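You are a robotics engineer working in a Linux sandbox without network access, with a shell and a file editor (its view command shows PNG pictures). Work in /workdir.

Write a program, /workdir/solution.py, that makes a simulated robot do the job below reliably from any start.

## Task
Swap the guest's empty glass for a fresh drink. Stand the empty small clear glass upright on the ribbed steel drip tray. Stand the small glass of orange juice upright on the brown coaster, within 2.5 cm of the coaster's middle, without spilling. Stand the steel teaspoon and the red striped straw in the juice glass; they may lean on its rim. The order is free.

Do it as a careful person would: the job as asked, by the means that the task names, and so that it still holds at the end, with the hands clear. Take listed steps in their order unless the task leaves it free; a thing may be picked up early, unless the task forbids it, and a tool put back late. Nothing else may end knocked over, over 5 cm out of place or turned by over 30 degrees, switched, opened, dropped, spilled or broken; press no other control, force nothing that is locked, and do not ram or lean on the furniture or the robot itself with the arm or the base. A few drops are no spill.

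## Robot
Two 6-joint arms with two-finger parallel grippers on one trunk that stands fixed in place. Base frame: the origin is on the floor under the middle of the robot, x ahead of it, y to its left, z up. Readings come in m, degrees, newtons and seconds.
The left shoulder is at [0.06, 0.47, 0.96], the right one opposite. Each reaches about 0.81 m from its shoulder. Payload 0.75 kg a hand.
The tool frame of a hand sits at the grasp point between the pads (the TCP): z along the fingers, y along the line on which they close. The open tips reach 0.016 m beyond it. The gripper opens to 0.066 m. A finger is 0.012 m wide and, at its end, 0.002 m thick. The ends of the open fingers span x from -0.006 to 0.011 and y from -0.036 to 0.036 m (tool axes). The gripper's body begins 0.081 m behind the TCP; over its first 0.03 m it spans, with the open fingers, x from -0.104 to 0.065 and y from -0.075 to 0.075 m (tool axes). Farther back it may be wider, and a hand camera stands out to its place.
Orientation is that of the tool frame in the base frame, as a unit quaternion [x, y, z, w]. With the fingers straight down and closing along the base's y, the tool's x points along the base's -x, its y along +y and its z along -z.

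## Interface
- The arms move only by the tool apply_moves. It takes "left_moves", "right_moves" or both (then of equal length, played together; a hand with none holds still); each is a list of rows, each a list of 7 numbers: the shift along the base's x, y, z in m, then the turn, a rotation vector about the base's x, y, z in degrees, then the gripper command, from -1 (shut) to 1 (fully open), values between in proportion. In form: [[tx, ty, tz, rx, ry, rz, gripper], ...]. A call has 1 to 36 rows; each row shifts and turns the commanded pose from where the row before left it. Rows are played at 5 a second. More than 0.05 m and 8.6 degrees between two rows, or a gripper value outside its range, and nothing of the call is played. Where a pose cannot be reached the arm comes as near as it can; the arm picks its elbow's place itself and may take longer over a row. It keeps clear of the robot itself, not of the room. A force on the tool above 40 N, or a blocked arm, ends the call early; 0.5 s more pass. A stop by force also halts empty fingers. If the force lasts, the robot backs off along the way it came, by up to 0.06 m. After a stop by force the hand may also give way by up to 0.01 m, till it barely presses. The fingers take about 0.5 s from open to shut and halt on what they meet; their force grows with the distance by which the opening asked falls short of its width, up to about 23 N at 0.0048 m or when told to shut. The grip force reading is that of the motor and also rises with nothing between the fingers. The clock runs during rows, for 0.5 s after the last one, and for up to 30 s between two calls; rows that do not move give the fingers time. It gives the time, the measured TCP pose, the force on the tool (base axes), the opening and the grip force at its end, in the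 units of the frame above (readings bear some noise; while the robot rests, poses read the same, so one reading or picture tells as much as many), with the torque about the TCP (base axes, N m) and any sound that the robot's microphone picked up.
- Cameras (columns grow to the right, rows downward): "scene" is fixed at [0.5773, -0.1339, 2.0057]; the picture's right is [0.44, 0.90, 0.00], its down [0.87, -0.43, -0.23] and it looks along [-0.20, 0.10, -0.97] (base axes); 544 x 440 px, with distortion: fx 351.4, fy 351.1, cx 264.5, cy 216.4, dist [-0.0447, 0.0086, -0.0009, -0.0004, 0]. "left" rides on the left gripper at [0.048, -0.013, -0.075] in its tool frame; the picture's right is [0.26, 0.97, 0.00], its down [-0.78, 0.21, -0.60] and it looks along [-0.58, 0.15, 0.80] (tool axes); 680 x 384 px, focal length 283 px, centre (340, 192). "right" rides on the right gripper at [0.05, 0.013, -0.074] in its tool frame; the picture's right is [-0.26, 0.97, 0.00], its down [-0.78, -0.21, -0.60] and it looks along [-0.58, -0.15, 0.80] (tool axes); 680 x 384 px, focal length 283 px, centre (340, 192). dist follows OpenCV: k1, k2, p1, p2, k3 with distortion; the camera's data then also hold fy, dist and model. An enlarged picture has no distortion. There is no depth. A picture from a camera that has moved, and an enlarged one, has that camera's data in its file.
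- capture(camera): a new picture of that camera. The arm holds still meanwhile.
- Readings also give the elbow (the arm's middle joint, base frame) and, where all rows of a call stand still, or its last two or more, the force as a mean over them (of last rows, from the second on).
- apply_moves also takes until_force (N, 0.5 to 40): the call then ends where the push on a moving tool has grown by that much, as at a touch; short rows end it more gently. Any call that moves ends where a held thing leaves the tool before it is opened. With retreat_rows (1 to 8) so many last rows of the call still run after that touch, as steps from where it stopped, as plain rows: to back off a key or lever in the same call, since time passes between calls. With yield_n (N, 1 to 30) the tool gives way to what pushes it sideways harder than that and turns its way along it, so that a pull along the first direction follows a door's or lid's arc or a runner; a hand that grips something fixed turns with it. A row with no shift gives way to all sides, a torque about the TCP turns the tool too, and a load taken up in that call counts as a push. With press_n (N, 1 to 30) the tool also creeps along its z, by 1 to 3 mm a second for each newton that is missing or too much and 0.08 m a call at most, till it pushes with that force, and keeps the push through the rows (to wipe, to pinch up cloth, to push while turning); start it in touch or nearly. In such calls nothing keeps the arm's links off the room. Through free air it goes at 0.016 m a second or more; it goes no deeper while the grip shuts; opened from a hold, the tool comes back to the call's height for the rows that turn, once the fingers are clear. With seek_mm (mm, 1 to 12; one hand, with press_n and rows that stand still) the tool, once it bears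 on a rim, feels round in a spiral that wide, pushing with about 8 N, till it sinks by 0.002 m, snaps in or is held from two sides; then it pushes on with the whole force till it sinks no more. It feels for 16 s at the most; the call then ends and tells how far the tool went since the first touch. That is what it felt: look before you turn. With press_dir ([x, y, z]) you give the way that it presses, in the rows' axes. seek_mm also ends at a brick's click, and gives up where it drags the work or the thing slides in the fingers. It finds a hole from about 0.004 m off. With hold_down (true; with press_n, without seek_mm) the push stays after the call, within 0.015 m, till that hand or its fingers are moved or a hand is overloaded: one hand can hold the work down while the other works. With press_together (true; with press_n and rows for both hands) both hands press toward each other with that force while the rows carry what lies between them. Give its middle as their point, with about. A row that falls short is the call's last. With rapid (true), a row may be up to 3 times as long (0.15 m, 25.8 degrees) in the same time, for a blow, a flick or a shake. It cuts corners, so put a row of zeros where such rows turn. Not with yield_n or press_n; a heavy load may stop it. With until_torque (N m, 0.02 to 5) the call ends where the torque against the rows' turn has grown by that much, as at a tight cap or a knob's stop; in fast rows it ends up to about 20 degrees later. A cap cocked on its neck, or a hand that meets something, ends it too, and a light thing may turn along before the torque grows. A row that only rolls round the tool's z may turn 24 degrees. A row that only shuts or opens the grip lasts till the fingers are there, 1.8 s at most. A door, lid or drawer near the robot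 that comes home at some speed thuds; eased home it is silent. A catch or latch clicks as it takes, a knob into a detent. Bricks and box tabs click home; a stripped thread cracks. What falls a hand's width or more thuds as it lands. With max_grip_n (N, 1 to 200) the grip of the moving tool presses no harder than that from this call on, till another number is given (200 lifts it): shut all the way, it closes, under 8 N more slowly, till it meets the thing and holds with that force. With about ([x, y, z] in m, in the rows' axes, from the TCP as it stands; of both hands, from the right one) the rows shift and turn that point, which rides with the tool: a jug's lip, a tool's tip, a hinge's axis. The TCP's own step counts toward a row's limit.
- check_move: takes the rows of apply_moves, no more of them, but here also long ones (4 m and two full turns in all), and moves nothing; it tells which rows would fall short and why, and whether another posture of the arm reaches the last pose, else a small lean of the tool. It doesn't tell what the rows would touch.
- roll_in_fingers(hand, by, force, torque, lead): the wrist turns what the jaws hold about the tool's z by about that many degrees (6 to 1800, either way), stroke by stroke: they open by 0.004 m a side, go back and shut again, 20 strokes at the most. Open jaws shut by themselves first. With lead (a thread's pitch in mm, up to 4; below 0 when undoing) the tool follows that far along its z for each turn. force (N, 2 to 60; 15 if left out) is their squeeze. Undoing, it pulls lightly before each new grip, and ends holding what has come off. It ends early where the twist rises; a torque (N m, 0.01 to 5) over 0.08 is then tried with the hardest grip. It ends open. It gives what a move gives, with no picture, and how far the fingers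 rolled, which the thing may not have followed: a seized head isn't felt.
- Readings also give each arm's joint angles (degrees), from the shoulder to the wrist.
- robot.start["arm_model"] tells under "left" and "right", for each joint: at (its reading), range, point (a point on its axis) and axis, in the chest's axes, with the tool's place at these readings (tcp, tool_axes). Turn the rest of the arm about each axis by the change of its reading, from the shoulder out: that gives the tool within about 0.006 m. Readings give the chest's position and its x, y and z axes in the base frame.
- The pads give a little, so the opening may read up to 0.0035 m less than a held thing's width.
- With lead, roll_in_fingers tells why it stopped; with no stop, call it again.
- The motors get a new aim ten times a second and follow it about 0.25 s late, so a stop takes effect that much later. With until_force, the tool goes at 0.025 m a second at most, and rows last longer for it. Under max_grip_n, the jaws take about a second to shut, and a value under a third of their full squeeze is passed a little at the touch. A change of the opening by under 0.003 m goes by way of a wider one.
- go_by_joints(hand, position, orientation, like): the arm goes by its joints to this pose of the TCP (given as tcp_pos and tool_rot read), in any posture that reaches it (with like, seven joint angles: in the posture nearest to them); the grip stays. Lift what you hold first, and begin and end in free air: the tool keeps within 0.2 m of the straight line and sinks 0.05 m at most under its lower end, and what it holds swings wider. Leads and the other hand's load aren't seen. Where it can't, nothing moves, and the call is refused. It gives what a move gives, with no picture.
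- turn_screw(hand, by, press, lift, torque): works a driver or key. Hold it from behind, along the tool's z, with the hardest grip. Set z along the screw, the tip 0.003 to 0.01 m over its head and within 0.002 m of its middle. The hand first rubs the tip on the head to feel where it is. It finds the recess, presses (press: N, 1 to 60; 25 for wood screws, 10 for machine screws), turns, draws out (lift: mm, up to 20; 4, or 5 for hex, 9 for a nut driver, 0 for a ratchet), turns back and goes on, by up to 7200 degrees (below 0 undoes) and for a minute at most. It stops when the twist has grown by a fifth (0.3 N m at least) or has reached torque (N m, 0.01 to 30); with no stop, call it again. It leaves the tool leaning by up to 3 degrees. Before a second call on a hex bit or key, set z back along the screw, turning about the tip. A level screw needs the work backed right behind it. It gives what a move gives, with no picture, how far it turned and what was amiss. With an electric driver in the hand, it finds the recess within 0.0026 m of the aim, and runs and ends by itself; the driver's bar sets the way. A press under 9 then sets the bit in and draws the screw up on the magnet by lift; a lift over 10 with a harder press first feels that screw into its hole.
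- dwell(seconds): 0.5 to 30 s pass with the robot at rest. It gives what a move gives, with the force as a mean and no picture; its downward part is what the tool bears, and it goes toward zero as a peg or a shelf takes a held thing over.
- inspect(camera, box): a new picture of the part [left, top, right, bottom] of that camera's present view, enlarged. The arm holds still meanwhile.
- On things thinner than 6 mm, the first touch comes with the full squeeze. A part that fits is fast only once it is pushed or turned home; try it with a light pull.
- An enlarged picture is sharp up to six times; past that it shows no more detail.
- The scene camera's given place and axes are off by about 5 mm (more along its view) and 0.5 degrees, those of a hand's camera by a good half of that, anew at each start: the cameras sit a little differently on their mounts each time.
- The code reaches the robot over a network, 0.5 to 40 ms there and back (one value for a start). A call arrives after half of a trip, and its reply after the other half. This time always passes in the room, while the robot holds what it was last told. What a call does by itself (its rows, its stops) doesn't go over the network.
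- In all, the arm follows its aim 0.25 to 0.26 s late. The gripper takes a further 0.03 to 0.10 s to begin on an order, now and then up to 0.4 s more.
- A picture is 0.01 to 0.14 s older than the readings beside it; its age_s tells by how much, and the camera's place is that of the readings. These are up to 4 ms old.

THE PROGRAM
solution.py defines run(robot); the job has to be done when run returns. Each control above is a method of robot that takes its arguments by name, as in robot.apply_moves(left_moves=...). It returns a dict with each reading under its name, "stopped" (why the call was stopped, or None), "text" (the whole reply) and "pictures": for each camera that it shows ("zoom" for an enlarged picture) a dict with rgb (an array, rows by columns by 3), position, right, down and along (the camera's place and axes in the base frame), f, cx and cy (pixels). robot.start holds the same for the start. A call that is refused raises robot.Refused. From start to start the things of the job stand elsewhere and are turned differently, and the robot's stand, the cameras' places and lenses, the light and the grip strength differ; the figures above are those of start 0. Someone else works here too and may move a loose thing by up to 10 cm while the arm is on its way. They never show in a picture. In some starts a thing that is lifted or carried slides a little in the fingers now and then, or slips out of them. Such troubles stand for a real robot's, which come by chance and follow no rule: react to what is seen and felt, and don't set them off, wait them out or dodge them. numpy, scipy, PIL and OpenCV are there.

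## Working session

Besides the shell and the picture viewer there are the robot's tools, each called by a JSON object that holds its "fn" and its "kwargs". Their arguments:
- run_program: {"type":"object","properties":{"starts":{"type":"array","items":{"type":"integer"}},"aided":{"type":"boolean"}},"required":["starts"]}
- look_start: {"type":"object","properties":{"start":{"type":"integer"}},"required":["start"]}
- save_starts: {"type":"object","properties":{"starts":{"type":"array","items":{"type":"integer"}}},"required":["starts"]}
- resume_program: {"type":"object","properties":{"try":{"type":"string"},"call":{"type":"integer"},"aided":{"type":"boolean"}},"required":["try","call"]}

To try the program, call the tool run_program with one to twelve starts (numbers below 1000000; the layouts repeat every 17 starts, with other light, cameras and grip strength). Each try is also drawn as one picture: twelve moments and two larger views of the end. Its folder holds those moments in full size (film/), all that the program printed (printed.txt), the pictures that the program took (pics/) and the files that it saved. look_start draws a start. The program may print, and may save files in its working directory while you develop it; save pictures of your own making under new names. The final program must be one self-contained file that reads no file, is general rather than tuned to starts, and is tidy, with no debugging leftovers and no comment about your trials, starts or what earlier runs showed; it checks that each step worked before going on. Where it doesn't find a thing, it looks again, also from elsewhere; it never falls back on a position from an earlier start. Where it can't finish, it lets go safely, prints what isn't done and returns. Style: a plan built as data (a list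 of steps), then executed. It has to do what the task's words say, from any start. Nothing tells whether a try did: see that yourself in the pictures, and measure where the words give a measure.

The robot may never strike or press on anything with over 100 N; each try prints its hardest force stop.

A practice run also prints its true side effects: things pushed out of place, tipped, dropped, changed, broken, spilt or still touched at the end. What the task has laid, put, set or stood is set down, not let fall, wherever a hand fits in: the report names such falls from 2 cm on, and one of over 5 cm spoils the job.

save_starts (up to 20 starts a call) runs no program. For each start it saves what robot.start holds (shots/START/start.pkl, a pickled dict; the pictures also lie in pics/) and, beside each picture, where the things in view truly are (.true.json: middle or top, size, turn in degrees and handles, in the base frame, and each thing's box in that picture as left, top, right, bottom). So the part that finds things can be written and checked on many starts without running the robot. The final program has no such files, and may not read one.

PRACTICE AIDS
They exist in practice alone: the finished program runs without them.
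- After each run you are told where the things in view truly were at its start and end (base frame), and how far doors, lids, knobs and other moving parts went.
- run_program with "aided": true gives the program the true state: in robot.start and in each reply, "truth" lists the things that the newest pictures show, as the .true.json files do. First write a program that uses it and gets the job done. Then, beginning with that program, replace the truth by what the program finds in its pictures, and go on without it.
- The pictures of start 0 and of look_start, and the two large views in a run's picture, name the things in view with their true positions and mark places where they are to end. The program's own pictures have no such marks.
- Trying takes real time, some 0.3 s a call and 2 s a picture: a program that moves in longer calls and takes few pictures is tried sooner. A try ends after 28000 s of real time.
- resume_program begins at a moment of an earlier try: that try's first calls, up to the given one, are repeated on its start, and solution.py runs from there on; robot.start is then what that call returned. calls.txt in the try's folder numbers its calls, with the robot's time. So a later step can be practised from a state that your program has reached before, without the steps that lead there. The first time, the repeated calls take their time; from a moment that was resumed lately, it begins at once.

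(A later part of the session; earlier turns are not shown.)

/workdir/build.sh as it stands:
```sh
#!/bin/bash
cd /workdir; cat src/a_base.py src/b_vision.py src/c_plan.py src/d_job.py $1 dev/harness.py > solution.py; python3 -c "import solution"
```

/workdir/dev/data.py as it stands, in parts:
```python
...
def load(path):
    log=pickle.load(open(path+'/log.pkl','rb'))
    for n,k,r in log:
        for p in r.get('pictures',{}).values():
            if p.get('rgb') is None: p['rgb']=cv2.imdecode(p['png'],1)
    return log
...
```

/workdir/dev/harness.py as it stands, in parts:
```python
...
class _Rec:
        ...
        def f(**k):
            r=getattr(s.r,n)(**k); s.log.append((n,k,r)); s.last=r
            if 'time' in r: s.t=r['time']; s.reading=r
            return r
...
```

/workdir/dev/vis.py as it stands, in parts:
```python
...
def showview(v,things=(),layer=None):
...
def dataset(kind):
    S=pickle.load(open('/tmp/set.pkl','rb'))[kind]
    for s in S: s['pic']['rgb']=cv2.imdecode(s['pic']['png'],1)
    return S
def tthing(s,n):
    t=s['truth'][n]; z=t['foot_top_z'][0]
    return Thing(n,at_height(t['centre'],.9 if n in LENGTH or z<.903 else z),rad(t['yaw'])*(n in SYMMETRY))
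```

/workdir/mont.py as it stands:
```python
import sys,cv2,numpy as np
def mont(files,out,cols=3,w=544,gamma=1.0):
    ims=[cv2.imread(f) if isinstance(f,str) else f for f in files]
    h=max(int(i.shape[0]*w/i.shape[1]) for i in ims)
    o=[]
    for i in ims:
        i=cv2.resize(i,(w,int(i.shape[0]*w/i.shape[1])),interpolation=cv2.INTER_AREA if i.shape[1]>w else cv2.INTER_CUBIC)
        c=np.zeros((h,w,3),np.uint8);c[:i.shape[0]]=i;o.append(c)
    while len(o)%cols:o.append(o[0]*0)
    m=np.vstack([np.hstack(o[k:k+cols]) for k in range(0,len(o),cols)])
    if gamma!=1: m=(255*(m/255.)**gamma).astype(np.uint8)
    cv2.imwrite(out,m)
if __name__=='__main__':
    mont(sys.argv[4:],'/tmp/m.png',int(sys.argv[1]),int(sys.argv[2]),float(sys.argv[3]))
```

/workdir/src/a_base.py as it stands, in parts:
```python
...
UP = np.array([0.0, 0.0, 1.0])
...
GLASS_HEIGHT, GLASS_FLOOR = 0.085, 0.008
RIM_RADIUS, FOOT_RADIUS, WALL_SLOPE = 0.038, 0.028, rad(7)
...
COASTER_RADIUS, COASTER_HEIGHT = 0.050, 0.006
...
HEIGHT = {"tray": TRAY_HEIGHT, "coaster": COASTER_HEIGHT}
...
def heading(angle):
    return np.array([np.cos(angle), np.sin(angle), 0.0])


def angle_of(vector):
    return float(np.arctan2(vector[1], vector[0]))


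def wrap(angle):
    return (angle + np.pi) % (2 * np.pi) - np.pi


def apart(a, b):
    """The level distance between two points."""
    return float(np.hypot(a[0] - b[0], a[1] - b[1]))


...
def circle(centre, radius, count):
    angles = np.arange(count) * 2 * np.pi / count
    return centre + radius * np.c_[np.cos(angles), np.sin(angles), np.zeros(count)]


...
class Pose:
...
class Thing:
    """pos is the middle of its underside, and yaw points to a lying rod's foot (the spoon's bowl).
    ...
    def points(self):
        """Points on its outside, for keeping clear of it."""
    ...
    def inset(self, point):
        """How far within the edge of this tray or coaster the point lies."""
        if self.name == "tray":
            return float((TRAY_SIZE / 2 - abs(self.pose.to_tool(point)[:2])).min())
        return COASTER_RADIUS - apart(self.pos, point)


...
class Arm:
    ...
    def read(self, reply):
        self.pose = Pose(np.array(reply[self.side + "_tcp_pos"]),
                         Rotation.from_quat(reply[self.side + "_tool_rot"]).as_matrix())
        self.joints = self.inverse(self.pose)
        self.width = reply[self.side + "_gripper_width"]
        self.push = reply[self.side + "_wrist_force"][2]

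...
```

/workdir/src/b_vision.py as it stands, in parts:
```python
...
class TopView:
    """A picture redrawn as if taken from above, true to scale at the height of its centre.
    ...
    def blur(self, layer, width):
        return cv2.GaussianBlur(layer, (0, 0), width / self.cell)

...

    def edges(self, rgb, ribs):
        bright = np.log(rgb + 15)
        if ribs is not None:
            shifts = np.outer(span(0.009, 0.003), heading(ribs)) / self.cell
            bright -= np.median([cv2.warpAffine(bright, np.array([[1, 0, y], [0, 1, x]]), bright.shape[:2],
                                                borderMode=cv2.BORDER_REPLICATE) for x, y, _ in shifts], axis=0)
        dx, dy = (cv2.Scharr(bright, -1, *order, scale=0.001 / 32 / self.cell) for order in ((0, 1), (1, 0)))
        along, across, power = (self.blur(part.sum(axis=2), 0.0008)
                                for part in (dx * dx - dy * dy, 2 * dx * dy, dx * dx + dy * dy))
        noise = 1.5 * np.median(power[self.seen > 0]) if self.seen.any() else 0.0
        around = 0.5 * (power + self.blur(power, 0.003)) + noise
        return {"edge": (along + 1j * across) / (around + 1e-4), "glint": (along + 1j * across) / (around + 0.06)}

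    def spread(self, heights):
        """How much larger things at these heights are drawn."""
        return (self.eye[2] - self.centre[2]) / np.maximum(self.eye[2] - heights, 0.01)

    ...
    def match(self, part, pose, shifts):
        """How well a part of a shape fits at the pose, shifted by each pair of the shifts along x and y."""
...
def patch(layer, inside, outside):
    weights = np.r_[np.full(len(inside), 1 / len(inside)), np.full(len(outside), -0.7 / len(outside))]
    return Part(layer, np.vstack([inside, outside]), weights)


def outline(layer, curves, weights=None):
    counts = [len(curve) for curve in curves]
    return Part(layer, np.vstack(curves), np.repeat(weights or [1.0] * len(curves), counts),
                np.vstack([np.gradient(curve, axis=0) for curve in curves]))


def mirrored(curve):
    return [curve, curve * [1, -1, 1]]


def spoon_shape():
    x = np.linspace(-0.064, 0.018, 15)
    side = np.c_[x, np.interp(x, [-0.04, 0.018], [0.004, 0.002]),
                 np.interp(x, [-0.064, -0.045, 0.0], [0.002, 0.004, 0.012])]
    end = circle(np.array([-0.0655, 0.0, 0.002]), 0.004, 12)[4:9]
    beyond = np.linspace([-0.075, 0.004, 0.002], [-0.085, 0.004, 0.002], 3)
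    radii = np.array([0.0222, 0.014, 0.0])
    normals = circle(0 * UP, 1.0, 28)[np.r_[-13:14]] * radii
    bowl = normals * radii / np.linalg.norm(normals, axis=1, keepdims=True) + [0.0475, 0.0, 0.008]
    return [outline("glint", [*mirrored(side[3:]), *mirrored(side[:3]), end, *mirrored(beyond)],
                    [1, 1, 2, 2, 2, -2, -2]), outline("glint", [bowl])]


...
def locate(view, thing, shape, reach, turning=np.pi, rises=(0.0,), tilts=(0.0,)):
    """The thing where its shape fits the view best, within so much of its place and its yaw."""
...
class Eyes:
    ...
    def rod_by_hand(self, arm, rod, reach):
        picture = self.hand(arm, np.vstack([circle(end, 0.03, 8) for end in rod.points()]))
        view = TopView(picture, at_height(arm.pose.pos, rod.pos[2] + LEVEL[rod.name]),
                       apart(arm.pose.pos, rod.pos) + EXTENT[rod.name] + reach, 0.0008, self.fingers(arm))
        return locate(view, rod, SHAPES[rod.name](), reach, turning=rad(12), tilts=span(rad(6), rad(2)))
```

```bash
cd /workdir; cat dev/data.py dev/plantest.py dev/e1.py dev/e2.py; python3 - <<'E'
import pickle,collections
S=pickle.load(open('/tmp/set.pkl','rb'))
for k,v in S.items(): print(k,len(v),collections.Counter(s.get('thing',{}).get('name',s.get('name')) for s in v))
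print(S['close'][0].keys()); print(S['close'][0]['truth'])
E
```

```text
import pickle,sys,glob,cv2,numpy as np
sys.path.insert(0,'/workdir')
from mont import mont
NM={'steel drip tray':'tray','coaster':'coaster','teaspoon':'spoon','paper straw':'straw'}
def truth(r):
    o={}; gl=[]
    for t in r.get('truth',[]):
        if 'centre' in t:
            if t['name']=='small glass': gl.append(t)
            elif t['name'] in NM: o[NM[t['name']]]=t
    if len(gl)==2: o['empty'],o['juice']=gl
    return o
def load(path):
    log=pickle.load(open(path+'/log.pkl','rb'))
    for n,k,r in log:
        for p in r.get('pictures',{}).values():
            if p.get('rgb') is None: p['rgb']=cv2.imdecode(p['png'],1)
    return log
def bgr(p,g=1): return np.ascontiguousarray((255*(p['rgb'][:,:,::-1]/255.)**g).astype(np.uint8))
import pickle,json,time,sys
exec(open('/workdir/src/a_base.py').read()); exec(open('/workdir/src/c_plan.py').read())
NM={'steel drip tray':'tray','coaster':'coaster','teaspoon':'spoon','paper straw':'straw'}
def truth_things(lst):
    o={}
    for t in lst:
        if 'centre' in t:
            n=NM.get(t['name']) or ('empty' if 'empty' not in o else 'juice')
            o[n]=Thing(n,at_height(t['centre'],t['foot_top_z'][0]),rad(t['yaw']))
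    return o
if __name__=='__main__':
  for i in range(17):
    class Rb: start=pickle.load(open(f'/workdir/shots/{i}/start.pkl','rb'))
    arms=[Arm(Rb,'left'),Arm(Rb,'right')]
    W=truth_things(json.load(open(f'/workdir/shots/{i}/pics/000_scene.true.json'))['things'])
    obs=lambda *ex: np.vstack([t.points() for n,t in W.items() if n not in ex])
    s=f'{i}: ';t0=time.time()
    for n,g in(('empty',at_height(W['tray'].pos,.911)),('juice',at_height(W['coaster'].pos,.906))):
        m=plan_glass_move(arms,W[n].pos,g,obs(n))
        s+=f'{n} '+(f'{m.arm.side[0]} c{m.cost:.1f} s{m.side} t{np.degrees(m.tilt):.0f} | ' if m else 'NONE | ')
        W[n].pos=g
    for n in('spoon','straw'):
        c,g=plan_rod(arms,W[n],W['juice'],obs(n),None)
        s+=f'{n} '
        if g:
            c2,p=plan_insertion(g.arm,g.pose(W[n]).to_tool(g.ends(W[n])),W['juice'],obs(n),None)
            s+=f'{g.arm.side[0]} c{c:.1f}/{c2:.1f} f{int(g.flip)} p{np.degrees(g.pitch):.0f} r{np.degrees(g.roll):.0f} tilt{np.degrees(np.arccos(-p[0].rot[2,2])):.0f} | '
        else: s+=f'NONE({len(rod_grips(arms,W[n],obs(n),[.07,.1]))}) | '
    print(s,f'{time.time()-t0:.1f}s')
def run(robot):
    robot=Rec(robot); T=things(robot.start)
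    try:
        L,R=Arm(robot,'left'),Arm(robot,'right')
        print(L.fk(L.q)[0],L.pos,np.degrees(L.ik(L.pos,L.rot)),np.degrees(L.q))
        def visit(a,p,yaw=None,tilt=0):
            p=np.array(p); r=a.tool(p,yaw,tilt)
            if a.ik(p,r) is None: print('no reach',p); return
            a.swing(p,r); print(a.err()); robot.capture(camera=a.side)
        j=np.array(T['juice']['centre']);e=np.array(T['empty']['centre']);sp=np.array(T['teaspoon']['centre']);st=np.array(T['paper straw']['centre']);tr=np.array(T['steel drip tray']['centre'])
        visit(R,j+[-.03,-.02,.16],tilt=15)
        visit(R,j+[.02,-.03,.085],tilt=15)
        for k in range(3):
            R.line(R.cp+[0,0,.02]);print(R.err());R.line(R.cp-[0,0,.02]);print(R.err())
        visit(R,sp+[-.03,0,.15],yaw=D(T['teaspoon']['yaw']),tilt=15)
        visit(R,sp+[-.04,0.01,.05],yaw=D(T['teaspoon']['yaw']),tilt=20)
        visit(R,st+[-.04,0.05,.12],yaw=D(T['paper straw']['yaw']),tilt=15)
        visit(R,st+[-.04,0.05,.05],yaw=D(T['paper straw']['yaw']),tilt=15)
        visit(R,[.4,-.4,1.1])
        visit(L,tr+[0,0,.2],tilt=10)
        visit(L,e+[-.02,.02,.16],tilt=25)
        visit(L,e+[.03,.02,.085],tilt=25)
        visit(L,e+[.03,.02,.085],tilt=25,yaw=D(40))
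        visit(L,[.4,.1,1.1],tilt=70)
        visit(R,[.50,-.05,1.05],tilt=0,yaw=D(35))
        robot.capture(camera='left')
        visit(R,[.50,-.05,1.05],tilt=0,yaw=D(125))
        robot.capture(camera='left')
    finally: robot.save()
def zoom(robot,p,half):
    sc=robot.start['pictures']['scene']; d=np.array(p)-sc['position']; z=d@sc['along']
    u,v=sc['cx']+sc['f']*(d@sc['right'])/z, sc['cy']+sc['f']*(d@sc['down'])/z; h=half*sc['f']/z
    return robot.inspect(camera='scene',box=[int(max(0,u-h*1.236)),int(max(0,v-h)),int(min(544,u+h*1.236)),int(min(440,v+h))])
def run(robot):
    robot=Rec(robot); T=things(robot.start); rng=np.random.default_rng(1)
    try:
        L,R=Arm(robot,'left'),Arm(robot,'right')
        for a,sg in((L,1),(R,-1)):
            p=np.array([.45,sg*.3,1.1]); t=20
            for k in range(30):
                s=[.02,.06,.15][k%3]
                while True:
                    p2=p+rng.uniform(-s,s,3)*([1,1,1] if k%2 else [0,0,1]); t2=np.clip(t+(rng.uniform(-15,15) if k%3==2 else 0),0,40)
                    q=a.ik(p2,a.tool(p2,None,t2))
                    if .35<p2[0]<.7 and .12<sg*p2[1]<.6 and 1.05<p2[2]<1.2 and q is not None and q[2]>D(35): break
                p,t=p2,t2
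                a.line(p,a.tool(p,None,t))
                if k%5==0: a.play([],tail=3)
        if abs(T['juice']['centre'][0]-.501)<.002:
            p=np.array([.76,-.3,1.17]); R.swing(p,R.tool(p,None,70)); 
            R.line(p,R.tool(p,None,70)); zoom(robot,p-R.cr[:,2]*.08,.15)
            R.swing(p,R.cr@rz(D(-90))); zoom(robot,p-R.cr[:,2]*.08,.15)
            R.play([],grip=-1,tail=4); robot.capture(camera='right'); print(R.err())
            R.play([],grip=0,tail=4); robot.capture(camera='right'); print(R.err())
    finally: robot.save()
close 151 Counter({'empty': 52, 'juice': 26, 'spoon': 25, 'straw': 24, 'tray': 12, 'coaster': 12})
tile 158 Counter({None: 158})
rod 64 Counter({'spoon': 33, 'straw': 31})
glass 61 Counter({'empty': 34, 'juice': 27})
lean 37 Counter({'spoon': 26, 'straw': 11})
entry 22 Counter({'spoon': 11, 'straw': 11})
dict_keys(['kind', 'thing', 'found', 'things', 'run', 'i', 'pic', 'truth', 'arm'])
{'tray': {'name': 'steel drip tray', 'centre': [0.473, 0.198, 0.905], 'size': [0.16, 0.19, 0.011], 'yaw': -171.0, 'tilt': 0, 'foot_top_z': [0.9, 0.911]}, 'coaster': {'name': 'coaster', 'centre': [0.46, -0.006, 0.903], 'size': [0.1, 0.1, 0.006], 'yaw': -90.0, 'tilt': 0, 'foot_top_z': [0.9, 0.906]}, 'spoon': {'name': 'teaspoon', 'centre': [0.569, -0.286, 0.907], 'size': [0.14, 0.029, 0.014], 'yaw': -13.0, 'tilt': 0, 'foot_top_z': [0.9, 0.914], 'handles': [[0.55, -0.282, 0.907]]}, 'straw': {'name': 'paper straw', 'centre': [0.551, -0.407, 0.903], 'size': [0.197, 0.006, 0.006], 'yaw': -48.0, 'tilt': 0, 'foot_top_z': [0.9, 0.906]}, 'empty': {'name': 'small glass', 'centre': [0.46, -0.006, 0.949], 'size': [0.078, 0.076, 0.085], 'yaw': -90.0, 'tilt': 0, 'foot_top_z': [0.906, 0.991]}, 'juice': {'name': 'small glass', 'centre': [0.501, -0.133, 0.943], 'size':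 [0.078, 0.076, 0.085], 'yaw': 121.0, 'tilt': 0, 'foot_top_z': [0.9, 0.985]}}
```

```bash
cd /workdir; cat > dev/ev_empty.py <<'E'
exec(open('dev/vis.py').read())
S=[s for s in dataset('close') if s['thing']['name']=='empty']
def Th(d): return Thing(**d)
def where(s,t):
    T={n:Th(d) for n,d in s['things'].items()}
    return next((n for n in HEIGHT if n in T and T[n].inset(t.pos)>0),'counter'),T
if __name__=='__main__':
  ims=[]
  for s in S:
    t=Th(s['thing']); w,T=where(s,t); tr=tthing(s,'empty'); f=Th(s['found'])
    there=apart(tr.pos,t.pos)<.03
    print(s['run'],s['i'],w,'TRUE' if there else 'none',f'score {f.score:.2f} err',((f.pos-tr.pos)[:2]*1e3).round(), 'coaster err',((T['coaster'].pos-tthing(s,'coaster').pos)[:2]*1e3).round(), 'rel',((tr.pos-tthing(s,'coaster').pos)[:2]*1e3).round() if w=='coaster' else '')
    if w=='coaster' and there:
        v=TopView(s['pic'],t.pos+.04*UP,.1,.0007); ims.append(showview(v))
  cv2.imwrite('/tmp/a.png',mont(ims,4))
E
python3 dev/ev_empty.py; cat mont.py
```

```text
009_start32 18 coaster TRUE score 1.56 err [ -4. -10.] coaster err [-5. -7.] rel [0. 0.]
009_start32 21 tray none score 0.27 err [ 23. 179.] coaster err [-5. -7.] rel 
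009_start32 44 tray TRUE score 1.31 err [-4. -8.] coaster err [-5. -7.] rel 
009_start33 18 coaster TRUE score 1.42 err [-12.  -3.] coaster err [-10.  -6.] rel [0. 0.]
009_start33 21 tray none score 0.64 err [100. 294.] coaster err [-10.  -6.] rel 
009_start33 44 coaster none score 1.06 err [ -81. -146.] coaster err [-10.  -6.] rel [ 97. 118.]
009_start33 46 counter TRUE score 2.05 err [-11.  -4.] coaster err [-10.  -6.] rel 
009_start33 64 tray TRUE score 1.66 err [-13.  -3.] coaster err [-10.  -6.] rel 
009_start34 18 coaster TRUE score 1.38 err [-6.  1.] coaster err [-5. -1.] rel [0. 0.]
009_start34 21 tray none score 0.54 err [-108.  212.] coaster err [-5. -1.] rel 
009_start34 41 tray TRUE score 1.64 err [-6.  0.] coaster err [-5. -1.] rel 
009_start35 18 coaster TRUE score 1.54 err [-5. -4.] coaster err [-5. -2.] rel [0. 0.]
009_start35 21 tray none score 0.30 err [133. 147.] coaster err [-5. -2.] rel 
009_start35 44 coaster none score 1.15 err [-60. 130.] coaster err [-5. -2.] rel [  71. -114.]
009_start35 46 counter TRUE score 2.41 err [-6. -2.] coaster err [-5. -2.] rel 
009_start35 51 counter TRUE score 2.37 err [-5. -2.] coaster err [-5. -2.] rel 
009_start35 71 tray TRUE score 1.01 err [-3. -4.] coaster err [-5. -2.] rel 
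009_start36 18 coaster TRUE score 1.35 err [22.  0.] coaster err [-8. -7.] rel [0. 0.]
009_start36 21 tray none score 0.65 err [ 53. 215.] coaster err [-8. -7.] rel 
009_start36 44 tray TRUE score 1.51 err [-6. -5.] coaster err [-8. -7.] rel 
009_start37 18 coaster TRUE score 1.71 err [-2. -2.] coaster err [-1. -3.] rel [0. 0.]
009_start37 21 tray none score 0.52 err [ 74. 192.] coaster err [-1. -3.] rel 
009_start37 45 coaster none score 0.62 err [-130.   55.] coaster err [-1. -3.] rel [143. -90.]
009_start37 47 counter TRUE score 2.20 err [-3.  1.] coaster err [-1. -3.] rel 
009_start37 69 tray TRUE score 2.47 err [-1. -2.] coaster err [-1. -3.] rel 
009_start38 18 coaster TRUE score 1.55 err [17.  0.] coaster err [15.  0.] rel [0. 0.]
009_start38 21 tray none score 0.50 err [106. 209.] coaster err [15.  0.] rel 
009_start38 42 coaster none score 1.09 err [-92. 113.] coaster err [15.  0.] rel [  82. -123.]
009_start38 44 counter TRUE score 2.27 err [15.  2.] coaster err [15.  0.] rel 
009_start38 70 tray TRUE score 1.84 err [16.  1.] coaster err [15.  0.] rel 
009_start39 18 coaster TRUE score 1.60 err [13.  8.] coaster err [12.  8.] rel [0. 0.]
009_start39 21 tray none score 0.28 err [142. 224.] coaster err [12.  8.] rel 
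009_start39 44 tray TRUE score 1.70 err [13.  7.] coaster err [12.  8.] rel 
009_start41 18 coaster TRUE score 1.40 err [ 22. -17.] coaster err [ -2. -12.] rel [0. 0.]
009_start41 21 tray none score 0.74 err [ 42. 196.] coaster err [ -2. -12.] rel 
009_start41 46 coaster none score 1.19 err [-120.   -8.] coaster err [ -2. -12.] rel [142.  -9.]
009_start41 48 counter TRUE score 2.11 err [ -3. -11.] coaster err [ -2. -12.] rel 
009_start41 55 counter TRUE score 2.02 err [-2. -9.] coaster err [ -2. -12.] rel 
009_start41 78 tray TRUE score 1.22 err [ -3. -12.] coaster err [ -2. -12.] rel 
009_start42 18 coaster TRUE score 1.46 err [-4.  2.] coaster err [-4.  1.] rel [0. 0.]
009_start42 21 tray none score 0.39 err [ 68. 330.] coaster err [-4.  1.] rel 
009_start42 43 coaster none score 1.11 err [-155. -151.] coaster err [-4.  1.] rel [153. 127.]
009_start42 45 counter TRUE score 2.03 err [-6.  4.] coaster err [-4.  1.] rel 
009_start42 67 tray TRUE score 2.23 err [-6.  4.] coaster err [-4.  1.] rel 
009_start44 18 coaster TRUE score 1.43 err [-25.  19.] coaster err [-3.  4.] rel [0. 0.]
009_start44 21 tray none score 0.34 err [ -8. 272.] coaster err [-3.  4.] rel 
009_start44 43 tray TRUE score 1.32 err [-4.  4.] coaster err [-3.  4.] rel 
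009_start45 18 coaster TRUE score 1.52 err [2. 3.] coaster err [3. 3.] rel [0. 0.]
009_start45 21 tray none score 0.63 err [120. 186.] coaster err [3. 3.] rel 
009_start45 49 coaster none score 0.87 err [  2. 152.] coaster err [3. 3.] rel [  -9. -179.]
009_start45 51 counter TRUE score 2.39 err [5. 4.] coaster err [3. 3.] rel 
009_start45 73 tray TRUE score 1.85 err [5. 6.] coaster err [3. 3.] rel 
import sys,cv2,numpy as np
def mont(files,out,cols=3,w=544,gamma=1.0):
    ims=[cv2.imread(f) if isinstance(f,str) else f for f in files]
    h=max(int(i.shape[0]*w/i.shape[1]) for i in ims)
    o=[]
    for i in ims:
        i=cv2.resize(i,(w,int(i.shape[0]*w/i.shape[1])),interpolation=cv2.INTER_AREA if i.shape[1]>w else cv2.INTER_CUBIC)
        c=np.zeros((h,w,3),np.uint8);c[:i.shape[0]]=i;o.append(c)
    while len(o)%cols:o.append(o[0]*0)
    m=np.vstack([np.hstack(o[k:k+cols]) for k in range(0,len(o),cols)])
    if gamma!=1: m=(255*(m/255.)**gamma).astype(np.uint8)
    cv2.imwrite(out,m)
if __name__=='__main__':
    mont(sys.argv[4:],'/tmp/m.png',int(sys.argv[1]),int(sys.argv[2]),float(sys.argv[3]))Traceback (most recent call last):
  File "/workdir/dev/ev_empty.py", line 15, in <module>
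    cv2.imwrite('/tmp/a.png',mont(ims,4))
                             ~~~~^^^^^^^
  File "/workdir/mont.py", line 12, in mont
    cv2.imwrite(out,m)
    ~~~~~~~~~~~^^^^^^^
cv2.error: OpenCV(4.12.0) :-1: error: (-5:Bad argument) in function 'imwrite'
> Overload resolution failed:
>  - Expected 'filename' to be a str or path-like object
>  - Expected 'filename' to be a str or path-like object
```

View /tmp/a.png

```text
The path /tmp/a.png does not exist. Please provide a valid path.
```

```bash
cd /workdir; sed -i "s#cv2.imwrite('/tmp/a.png',mont(ims,4))#mont(ims,'/tmp/a.png',4,380)#" dev/ev_empty.py; python3 dev/ev_empty.py >/dev/null
```

```text
(no output)
```

View /tmp/a.png

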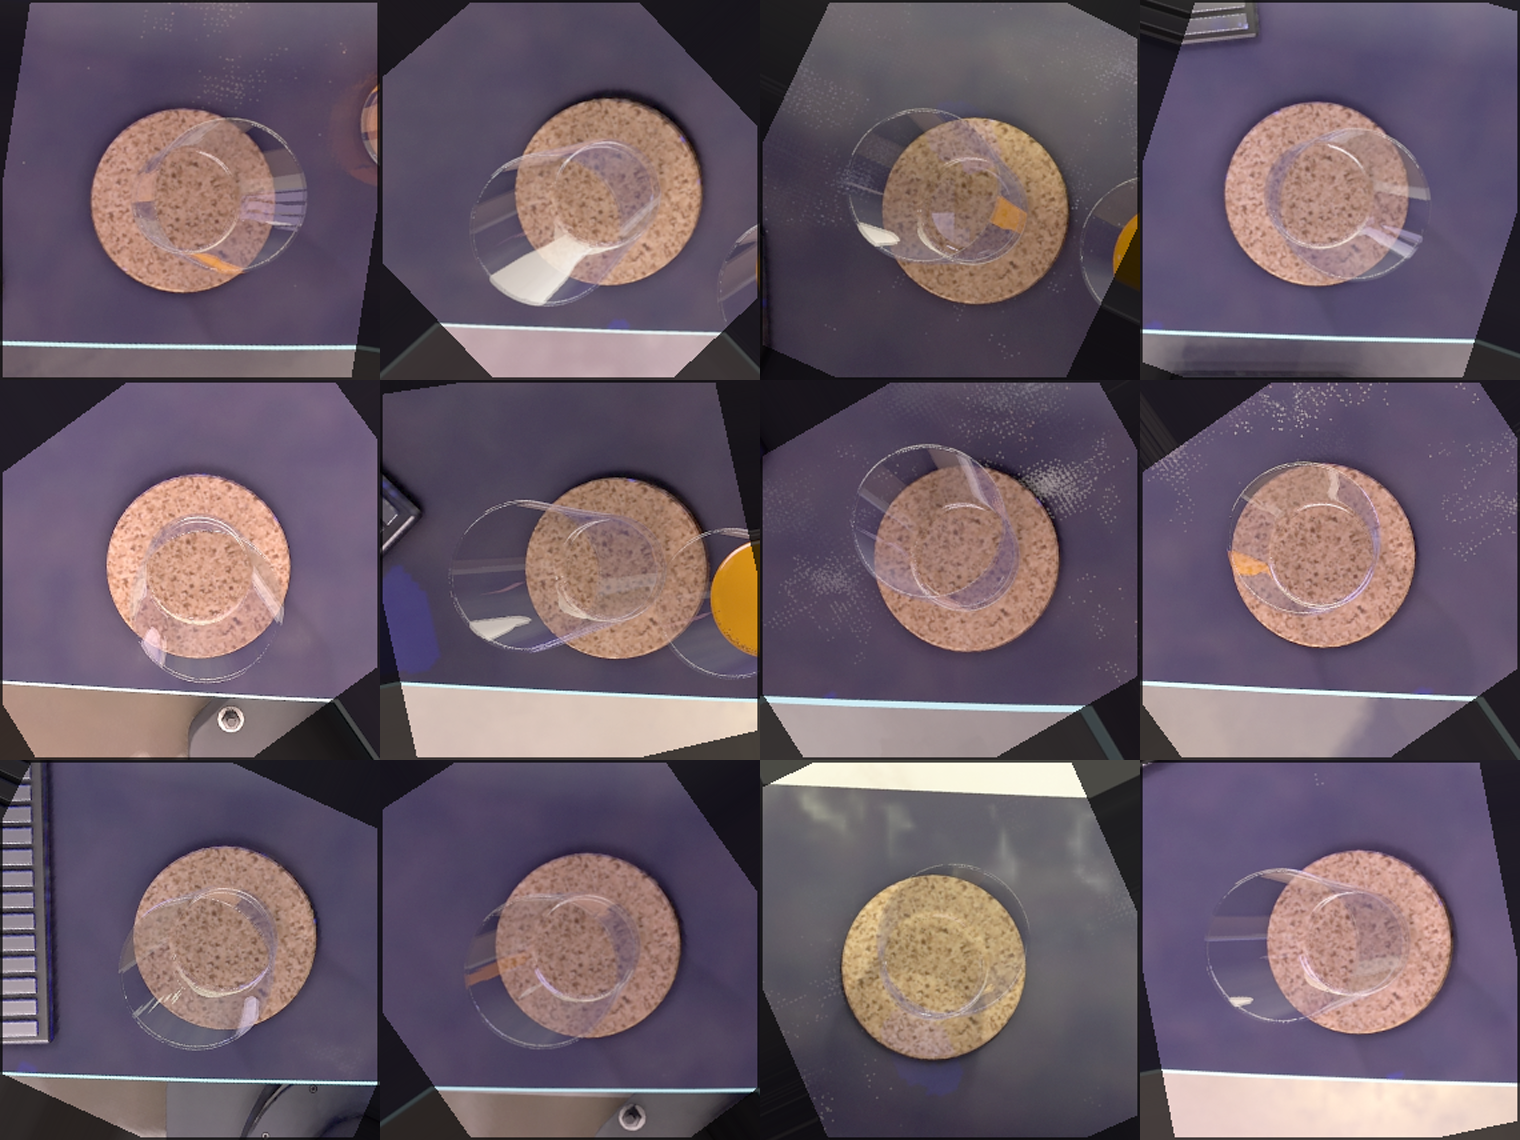

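```bash
cd /workdir; cat > dev/ev_empty2.py <<'E'
exec(open('dev/ev_empty.py').read().split("if __name__")[0])
def gs(sight,footw=1,fl=.0042,nf=20):
    above_apex = sight[2] * np.tan(WALL_SLOPE) + FOOT_RADIUS
    out=np.hypot(sight[0], sight[1])
    aside = np.arccos(min(1.0, above_apex / out))
    n=2+int(min(10,GLASS_HEIGHT*out/sight[2]*np.sin(aside)/fl))
    flanks = [np.linspace(FOOT_RADIUS * way, RIM_RADIUS * way + GLASS_HEIGHT * UP, n)
              for way in (heading(angle_of(sight) + aside), heading(angle_of(sight) - aside))]
    return [outline("edge", [circle(GLASS_HEIGHT * UP, RIM_RADIUS - 0.001, 56), *flanks,
                             circle(0.004 * UP, FOOT_RADIUS - 0.001, nf)],[1,1,1,footw])]
import collections
for label,mask,shape in [('old',0,glass_shape),('mask1',.001,glass_shape),('mask1 fl',.001,gs),('mask2 fl',.002,gs),('mask1 nofoot',.001,lambda s:gs(s,0.01)),('mask1 foot2',.001,lambda s:gs(s,2))]:
  R=collections.defaultdict(list)
  for s in S:
    t=Th(s['thing']); w,T=where(s,t); tr=tthing(s,'empty'); there=apart(tr.pos,t.pos)<.03
    hid=[T['juice'].points()]
    if mask: hid+=[circle(p,mask,6) for p in circle(T['coaster'].pos+COASTER_HEIGHT*UP,COASTER_RADIUS,120)]
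    v=TopView(s['pic'],t.pos+GLASS_HEIGHT*UP,.1,.0007,hid,T['tray'].yaw+np.pi/2 if w=='tray' else None)
    f=locate(v,t,shape(v.eye-t.pos),.03)
    e=apart(f.pos-tr.pos,T['coaster'].pos-tthing(s,'coaster').pos)
    R[w,there].append(f'{f.score*100:.0f}'+(f'({e*1e3:.0f})' if there and e>.005 else ''))
  print(label)
  for k in sorted(R): print('  ',k,' '.join(sorted(R[k])))
E
python3 dev/ev_empty2.py
```

```text
old
   ('coaster', False) 22 31 38 39 40 42 43
   ('coaster', True) 49(31) 50 51 51(25) 51(27) 52 55 56 56 56 58 61
   ('counter', True) 73 73 74 76 79 82 85 86 87
   ('tray', False) 10 12 13 13 16 16 16 19 7 7 8 9
   ('tray', True) 25 31 33 33 38 41 42 42 46 46 56 62
mask1
   ('coaster', False) 16 16 18 18 19 19 19
   ('coaster', True) 43 44 45 48 49 52 52 52 55 55 56 58
   ('counter', True) 73 73 74 76 79 82 85 86 87
   ('tray', False) 10 12 13 13 16 16 16 19 7 7 8 9
   ('tray', True) 25 31 33 33 38 41 42 42 46 46 56 62
mask1 fl
   ('coaster', False) 16 16 17 18 18 18 19
   ('coaster', True) 44 44 46 48 49 52 52 52 55 55 55 58
   ('counter', True) 73 73 73 76 79 81 85 85 86
   ('tray', False) 10 10 13 13 16 16 17 18 7 7 8 9
   ('tray', True) 25 29 33 33 39 40 42 43 45 46 56 62
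mask2 fl
   ('coaster', False) 16 16 17 17 18 19 20
   ('coaster', True) 43 44 46 47 48 50 51 52 54 54 55 58
   ('counter', True) 73 73 73 76 79 81 85 85 86
   ('tray', False) 10 10 13 13 16 16 17 18 7 7 8 9
   ('tray', True) 25 29 33 33 39 40 42 43 45 46 56 62
mask1 nofoot
   ('coaster', False) 18 18 19 19 20 21 23
   ('coaster', True) 42 43 45 48 49 49 51 52 53 56 57 59
   ('counter', True) 70 71 72 75 80 84 86 88 90
   ('tray', False) 12 12 13 14 15 17 20 20 20 22 8 8
   ('tray', True) 25 30 31 32(26) 41 43 44 46 47(7) 48 58 63
mask1 foot2
   ('coaster', False) 16 17 17 17 18 18 18
   ('coaster', True) 43 46 46 48 52 53 53 54 54 55 56 58
   ('counter', True) 73 74 75 78 79 81 82 86 86
   ('tray', False) 12 13 13 14 15 17 7 7 8 8 8 9
   ('tray', True) 25 32 34 34 38 40 41 44 45 46 54 63
```

```bash
cd /workdir; cat > dev/ev_spoon.py <<'E'
exec(open('dev/vis.py').read())
def Th(d): return Thing(**d)
C=[s for s in dataset('close') if s['thing']['name']=='spoon']
TL=dataset('tile')
off={}
for s in dataset('close'):
    if s['thing']['name']=='coaster': off[s['run']]=(s['found']['pos']-tthing(s,'coaster').pos)*[1,1,0]
def hid(s):
    o=[]
    for n in ("straw", "juice", "empty", "coaster", "tray"):
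        t=tthing(s,n); t.pos=t.pos+off[s['run']]; o.append(t.points())
    return o
_edges=TopView.edges
def setfloor(fl):
    src=open('src/b_vision.py').read()
    import textwrap
    f=textwrap.dedent(src[src.index('    def edges'):src.index('    def spread')]).replace('around + 0.06',f'around + {fl}')
    d={}; exec(f,globals(),d); TopView.edges=d['edges']
def test(shape,label,tiles=TL[::2]):
    tr=[];fa=[]
    for s in C:
        t=tthing(s,'spoon'); v=TopView(s['pic'],s['thing']['pos']+.006*UP,.12,.0007,hid(s))
        f=locate(v,Th(s['thing']),shape,.03)
        bad=apart(f.pos,t.pos+off[s['run']])>.012 or abs(wrap(f.yaw-t.yaw))>.15
        tr.append(f'{f.score*100:02.0f}'+('!' if bad else '')+('u' if s['truth']['spoon']['tilt']>90 else ''))
    for s in tiles:
        t=tthing(s,'spoon'); t.pos=t.pos+off[s['run']]
        v=TopView(s['pic'],s['centre']+.006*UP,.2,.001,hid(s)+[np.vstack([circle(p,.008,6) for p in t.points()])])
        f=locate(v,Thing('spoon',s['centre']),shape,.11); fa.append((round(f.score*100),s['run'],s['i']))
    fa.sort(reverse=True)
    print(label,'true',' '.join(sorted(tr))); print('    false',[f[0] for f in fa[:14]],fa[:3],flush=True)
if __name__=='__main__':
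  for fl in sys.argv[1:]:
    setfloor(float(fl)); test(spoon_shape(),fl)
E
export OMP_NUM_THREADS=1; (python3 dev/ev_spoon.py .06 .015 & python3 dev/ev_spoon.py .004 .001; wait)
```

```text
.06 true 34 40u 44u 50u 58 59 61 61 62 62 65 65 68 69 70 72 73 75 76 77 78 79 80 83 84
    false [39, 33, 32, 32, 30, 30, 30, 29, 29, 29, 29, 29, 29, 28] [(39, '009_start42', 5), (33, '009_start36', 7), (32, '009_start41', 7)]
.004 true 48 49u 56u 64u 73 75 75 76 77 77 80 81 82 82 85 85 85 86 90 91 92 93 93 94 95
    false [42, 42, 42, 39, 39, 39, 38, 38, 37, 37, 37, 37, 36, 36] [(42, '009_start42', 11), (42, '009_start42', 5), (42, '009_start33', 5)]
.015 true 44 47u 52u 60u 69 71 72 72 73 73 77 78 79 80 80 82 83 83 87 88 89 89 89 92 93
    false [41, 37, 37, 36, 35, 35, 35, 35, 34, 34, 34, 33, 33, 33] [(41, '009_start42', 5), (37, '009_start42', 11), (37, '009_start33', 5)]
.001 true 50 50u 57u 65u 74 76 77 77 78 78 81 82 83 83 85 86 87 87 91 91 92 94 94 95 96
    false [44, 44, 43, 42, 42, 41, 41, 41, 40, 40, 40, 39, 39, 39] [(44, '009_start42', 11), (44, '009_start33', 5), (43, '009_start42', 5)]
```

```bash
cd /workdir; cat > /tmp/v.py <<'E'
import sys; sys.argv=['x']
exec(open('dev/ev_spoon.py').read().split("if __name__")[0])
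setfloor(.008); shape=spoon_shape(); R=[]
for s in C:
    v=TopView(s['pic'],s['thing']['pos']+.006*UP,.09,.0007,hid(s)); f=locate(v,Th(s['thing']),shape,.03)
    R.append((f.score,s,v,f))
R.sort(key=lambda r:r[0]); ims=[]
for sc,s,v,f in R[:5]:
    print(s['run'],s['i'],sc,[v.match(p,f.pose,np.zeros(1)).round(2) for p in shape],s['truth']['spoon']['tilt'])
    ims.append(showview(v))
for sc,s,v,f in R[:5]: ims.append(showview(v,[(f,shape,(255,255,255))],'edge'))
F=[]
for s in TL:
    if (s['run'][-2:],s['i']) in [('42',5),('42',11),('33',5),('36',7),('41',7)]:
        t=tthing(s,'spoon'); t.pos=t.pos+off[s['run']]
        v=TopView(s['pic'],s['centre']+.006*UP,.2,.001,hid(s)+[np.vstack([circle(p,.008,6) for p in t.points()])])
        f=locate(v,Thing('spoon',s['centre']),shape,.11); print(f.score,[v.match(p,f.pose,np.zeros(1)).round(2) for p in shape])
        v=TopView(s['pic'],f.pos+.006*UP,.09,.0007,hid(s)); ims.append(showview(v,[(f,shape,(0,255,0))]))
mont(ims,'/tmp/a.png',5,310)
E
python3 /tmp/v.py
```

```text
009_start33 106 0.4304303526878357 [array([[0.53]], dtype=float32), array([[0.35]], dtype=float32)] 176
009_start32 20 0.46647244691848755 [array([[0.38]], dtype=float32), array([[0.57]], dtype=float32)] 0
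009_start42 133 0.5440405011177063 [array([[0.57]], dtype=float32), array([[0.52]], dtype=float32)] 176
009_start42 106 0.6258481740951538 [array([[0.74]], dtype=float32), array([[0.53]], dtype=float32)] 176
009_start37 110 0.7096801996231079 [array([[0.62]], dtype=float32), array([[0.81]], dtype=float32)] 0
0.398524671792984 [array([[0.49]], dtype=float32), array([[0.32]], dtype=float32)]
0.3505755364894867 [array([[0.45]], dtype=float32), array([[0.27]], dtype=float32)]
0.37465426325798035 [array([[0.46]], dtype=float32), array([[0.31]], dtype=float32)]
0.41780784726142883 [array([[0.6]], dtype=float32), array([[0.29]], dtype=float32)]
0.3971446752548218 [array([[0.38]], dtype=float32), array([[0.41]], dtype=float32)]
```

View /tmp/a.png

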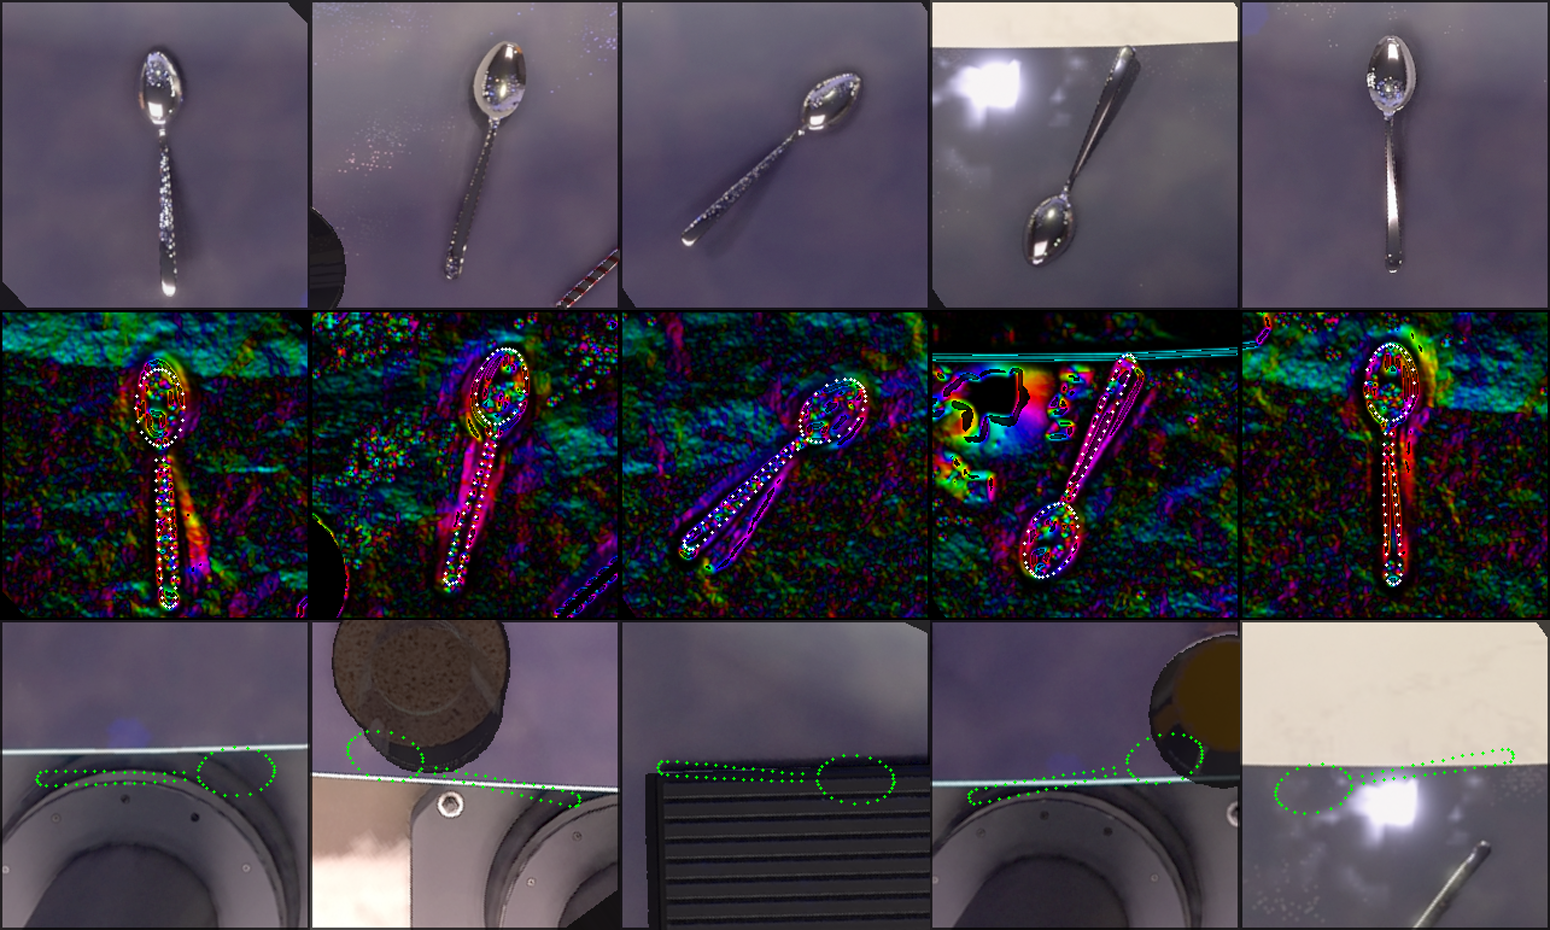

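```bash
cd /workdir; python3 - <<'E'
p='src/b_vision.py'; s=open(p).read()
s=s.replace('''        return {"edge": (along + 1j * across) / (around + 1e-4), "glint": (along + 1j * across) / (around + 0.06)}''',
'''        glitter = self.blur(np.sqrt(power), 0.0015)
        return {"edge": (along + 1j * across) / (around + 1e-4), "glint": (along + 1j * across) / (around + 0.06),
                "glitter": glitter / (glitter + 0.15)}''')
open(p,'w').write(s)
E
cat > /tmp/t.py <<'E'
import sys; a=sys.argv[1:]; sys.argv=['x']
exec(open('dev/ev_spoon.py').read().split("if __name__")[0])
def sp(k):
    sh=spoon_shape()
    c=np.array([.0475,0,.008])
    inside=np.vstack([circle(0*UP,1,10)*[.013,.007,0]+c,circle(0*UP,1,4)*[.005,.003,0]+c])
    out=circle(0*UP,1,16)[np.r_[-6:7]]*[.030,.022,0]+c
    return sh+[patch('glitter',inside,out)]
for fl in a:
    setfloor(float(fl)); test(sp(0),fl)
E
export OMP_NUM_THREADS=1; (python3 /tmp/t.py .015 & python3 /tmp/t.py .004; wait)
```

```text
.015 true 48 49u 55u 61u 62 64 65 67 67 68 69 70 70 70 72 73 73 73 74 75 76 76 78 78 80
    false [34, 34, 32, 32, 32, 32, 31, 31, 30, 29, 29, 29, 28, 28] [(34, '009_start36', 7), (34, '009_start36', 5), (32, '009_start42', 5)]
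.004 true 51 51u 58u 63 64u 66 67 69 69 70 71 72 72 72 74 75 75 75 76 76 78 78 79 80 82
    false [35, 35, 34, 34, 33, 33, 32, 32, 32, 31, 31, 30, 30, 30] [(35, '009_start36', 7), (35, '009_start34', 9), (34, '009_start36', 5)]
```

```bash
cd /workdir; cat > dev/ev_rod.py <<'E'
exec(open('dev/vis.py').read())
def Th(d): return Thing(**d)
class A: pass
def arm_of(s):
    a=A(); a.side,p,r,a.width=s['arm']; a.pose=Pose(p,r); return a
class E(Eyes):
    def __init__(s,pic): s.pic=pic
    def hand(s,*a): return s.pic
def rodtest(name,label=''):
    o=[]
    for s in dataset('rod'):
        if s['thing']['name']!=name: continue
        f=E(s['pic']).rod_by_hand(arm_of(s),Th(s['thing']),s['reach']); g=Th(s['found']); t=tthing(s,name)
        d=apart(f.pos,g.pos)
        o.append(f"{s['run'][-2:]}/{s['i']}:{g.score*100:.0f}>{f.score*100:.0f}"+(f'(d{d*1e3:.0f} e{apart(g.pos,t.pos)*1e3:.0f}>{apart(f.pos,t.pos)*1e3:.0f})' if d>.002 or apart(f.pos,t.pos)>.025 else ''))
    print(label,' '.join(o))
if __name__=='__main__': rodtest(sys.argv[1])
E
python3 - <<'E'
p='/workdir/src/b_vision.py'; s=open(p).read()
s=s.replace('''    return [outline("glint", [*mirrored(side[3:]), *mirrored(side[:3]), end, *mirrored(beyond)],
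                    [1, 1, 2, 2, 2, -2, -2]), outline("glint", [bowl])]''','''    hollow = np.vstack([circle(0 * UP, 0.55, 10), circle(0 * UP, 0.2, 4)]) * radii
    around = circle(0 * UP, 1.0, 16)[np.r_[-6:7]] * (radii + 0.008)
    return [outline("glint", [*mirrored(side[3:]), *mirrored(side[:3]), end, *mirrored(beyond)], [1, 1, 2, 2, 2, -2, -2]),
            outline("glint", [middle + bowl]), patch("glitter", middle + hollow, middle + around)]''')
s=s.replace('''    radii = np.array([0.0222, 0.014, 0.0])''','''    middle, radii = np.array([0.0475, 0.0, 0.008]), np.array([0.0222, 0.014, 0.0])''')
s=s.replace(''' keepdims=True) + [0.0475, 0.0, 0.008]''',''' keepdims=True)''')
open(p,'w').write(s)
E
cat > /tmp/t2.py <<'E'
import sys; a=sys.argv[1:]; sys.argv=['x']
exec(open('dev/ev_spoon.py').read().split("if __name__")[0])
exec(open('dev/ev_rod.py').read().split("if __name__")[0].split('\n',1)[1])
for fl in a:
    setfloor(float(fl)); rodtest('spoon',fl)
    if float(fl)<.001: test(spoon_shape(),fl)
E
export OMP_NUM_THREADS=1; (python3 /tmp/t2.py .06 .004 & python3 /tmp/t2.py .0001; wait)
```

```text
.06 32/69:50>53 33/91:52>55 33/93:54>56 33/114:39>45 33/116:50>52 34/63:76>70(d0 e30>30) 34/65:5>5(d6 e60>65) 34/70:76>71 34/72:77>70 34/98:42>45 35/96:52>51 35/124:43>47 36/72:47>52(d4 e22>19) 36/74:46>51 36/83:44>49 37/91:53>55 37/115:54>57 38/94:50>52 38/96:48>50 38/126:49>53 38/128:40>46 39/66:63>58 39/68:54>52 39/100:42>51(d6 e12>7) 39/102:53>52 41/103:64>64 41/119:67>66 41/151:41>47 42/91:49>50 42/109:46>51 42/140:46>48(d7 e5>4) 45/100:61>59(d3 e2>2) 45/127:41>45
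.004 32/69:50>61 33/91:52>64 33/93:54>65 33/114:39>49(d8 e20>28) 33/116:50>61 34/63:76>77(d0 e30>30) 34/65:5>9(d8 e60>61) 34/70:76>76 34/72:77>76 34/98:42>52 35/96:52>58(d2 e8>6) 35/124:43>55 36/72:47>58(d4 e22>19) 36/74:46>58 36/83:44>57 37/91:53>63 37/115:54>64 38/94:50>62 38/96:48>58 38/126:49>61 38/128:40>52 39/66:63>67 39/68:54>60 39/100:42>59(d6 e12>7) 39/102:53>60 41/103:64>74 41/119:67>75 41/151:41>55 42/91:49>60 42/109:46>62 42/140:46>56(d7 e5>4) 45/100:61>66(d3 e2>2) 45/127:41>50(d4 e13>9)
.0001 32/69:50>62 33/91:52>65 33/93:54>65 33/114:39>50(d8 e20>28) 33/116:50>62 34/63:76>77(d0 e30>30) 34/65:5>13(d6 e60>54) 34/70:76>77 34/72:77>76 34/98:42>53 35/96:52>59(d2 e8>6) 35/124:43>56 36/72:47>59(d4 e22>19) 36/74:46>58 36/83:44>58 37/91:53>64 37/115:54>65 38/94:50>63 38/96:48>58 38/126:49>61 38/128:40>53 39/66:63>67 39/68:54>61 39/100:42>60(d6 e12>7) 39/102:53>61 41/103:64>74 41/119:67>76 41/151:41>56 42/91:49>61 42/109:46>63 42/140:46>57(d7 e5>4) 45/100:61>66(d3 e2>2) 45/127:41>51(d4 e13>9)
.0001 true 52u 53 59u 64 65u 68 68 70 70 71 72 72 72 73 74 76 76 76 76 77 78 78 79 81 84
    false [39, 39, 39, 36, 35, 34, 34, 34, 33, 33, 33, 33, 33, 32] [(39, '009_start36', 7), (39, '009_start34', 9), (39, '009_start33', 5)]
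```

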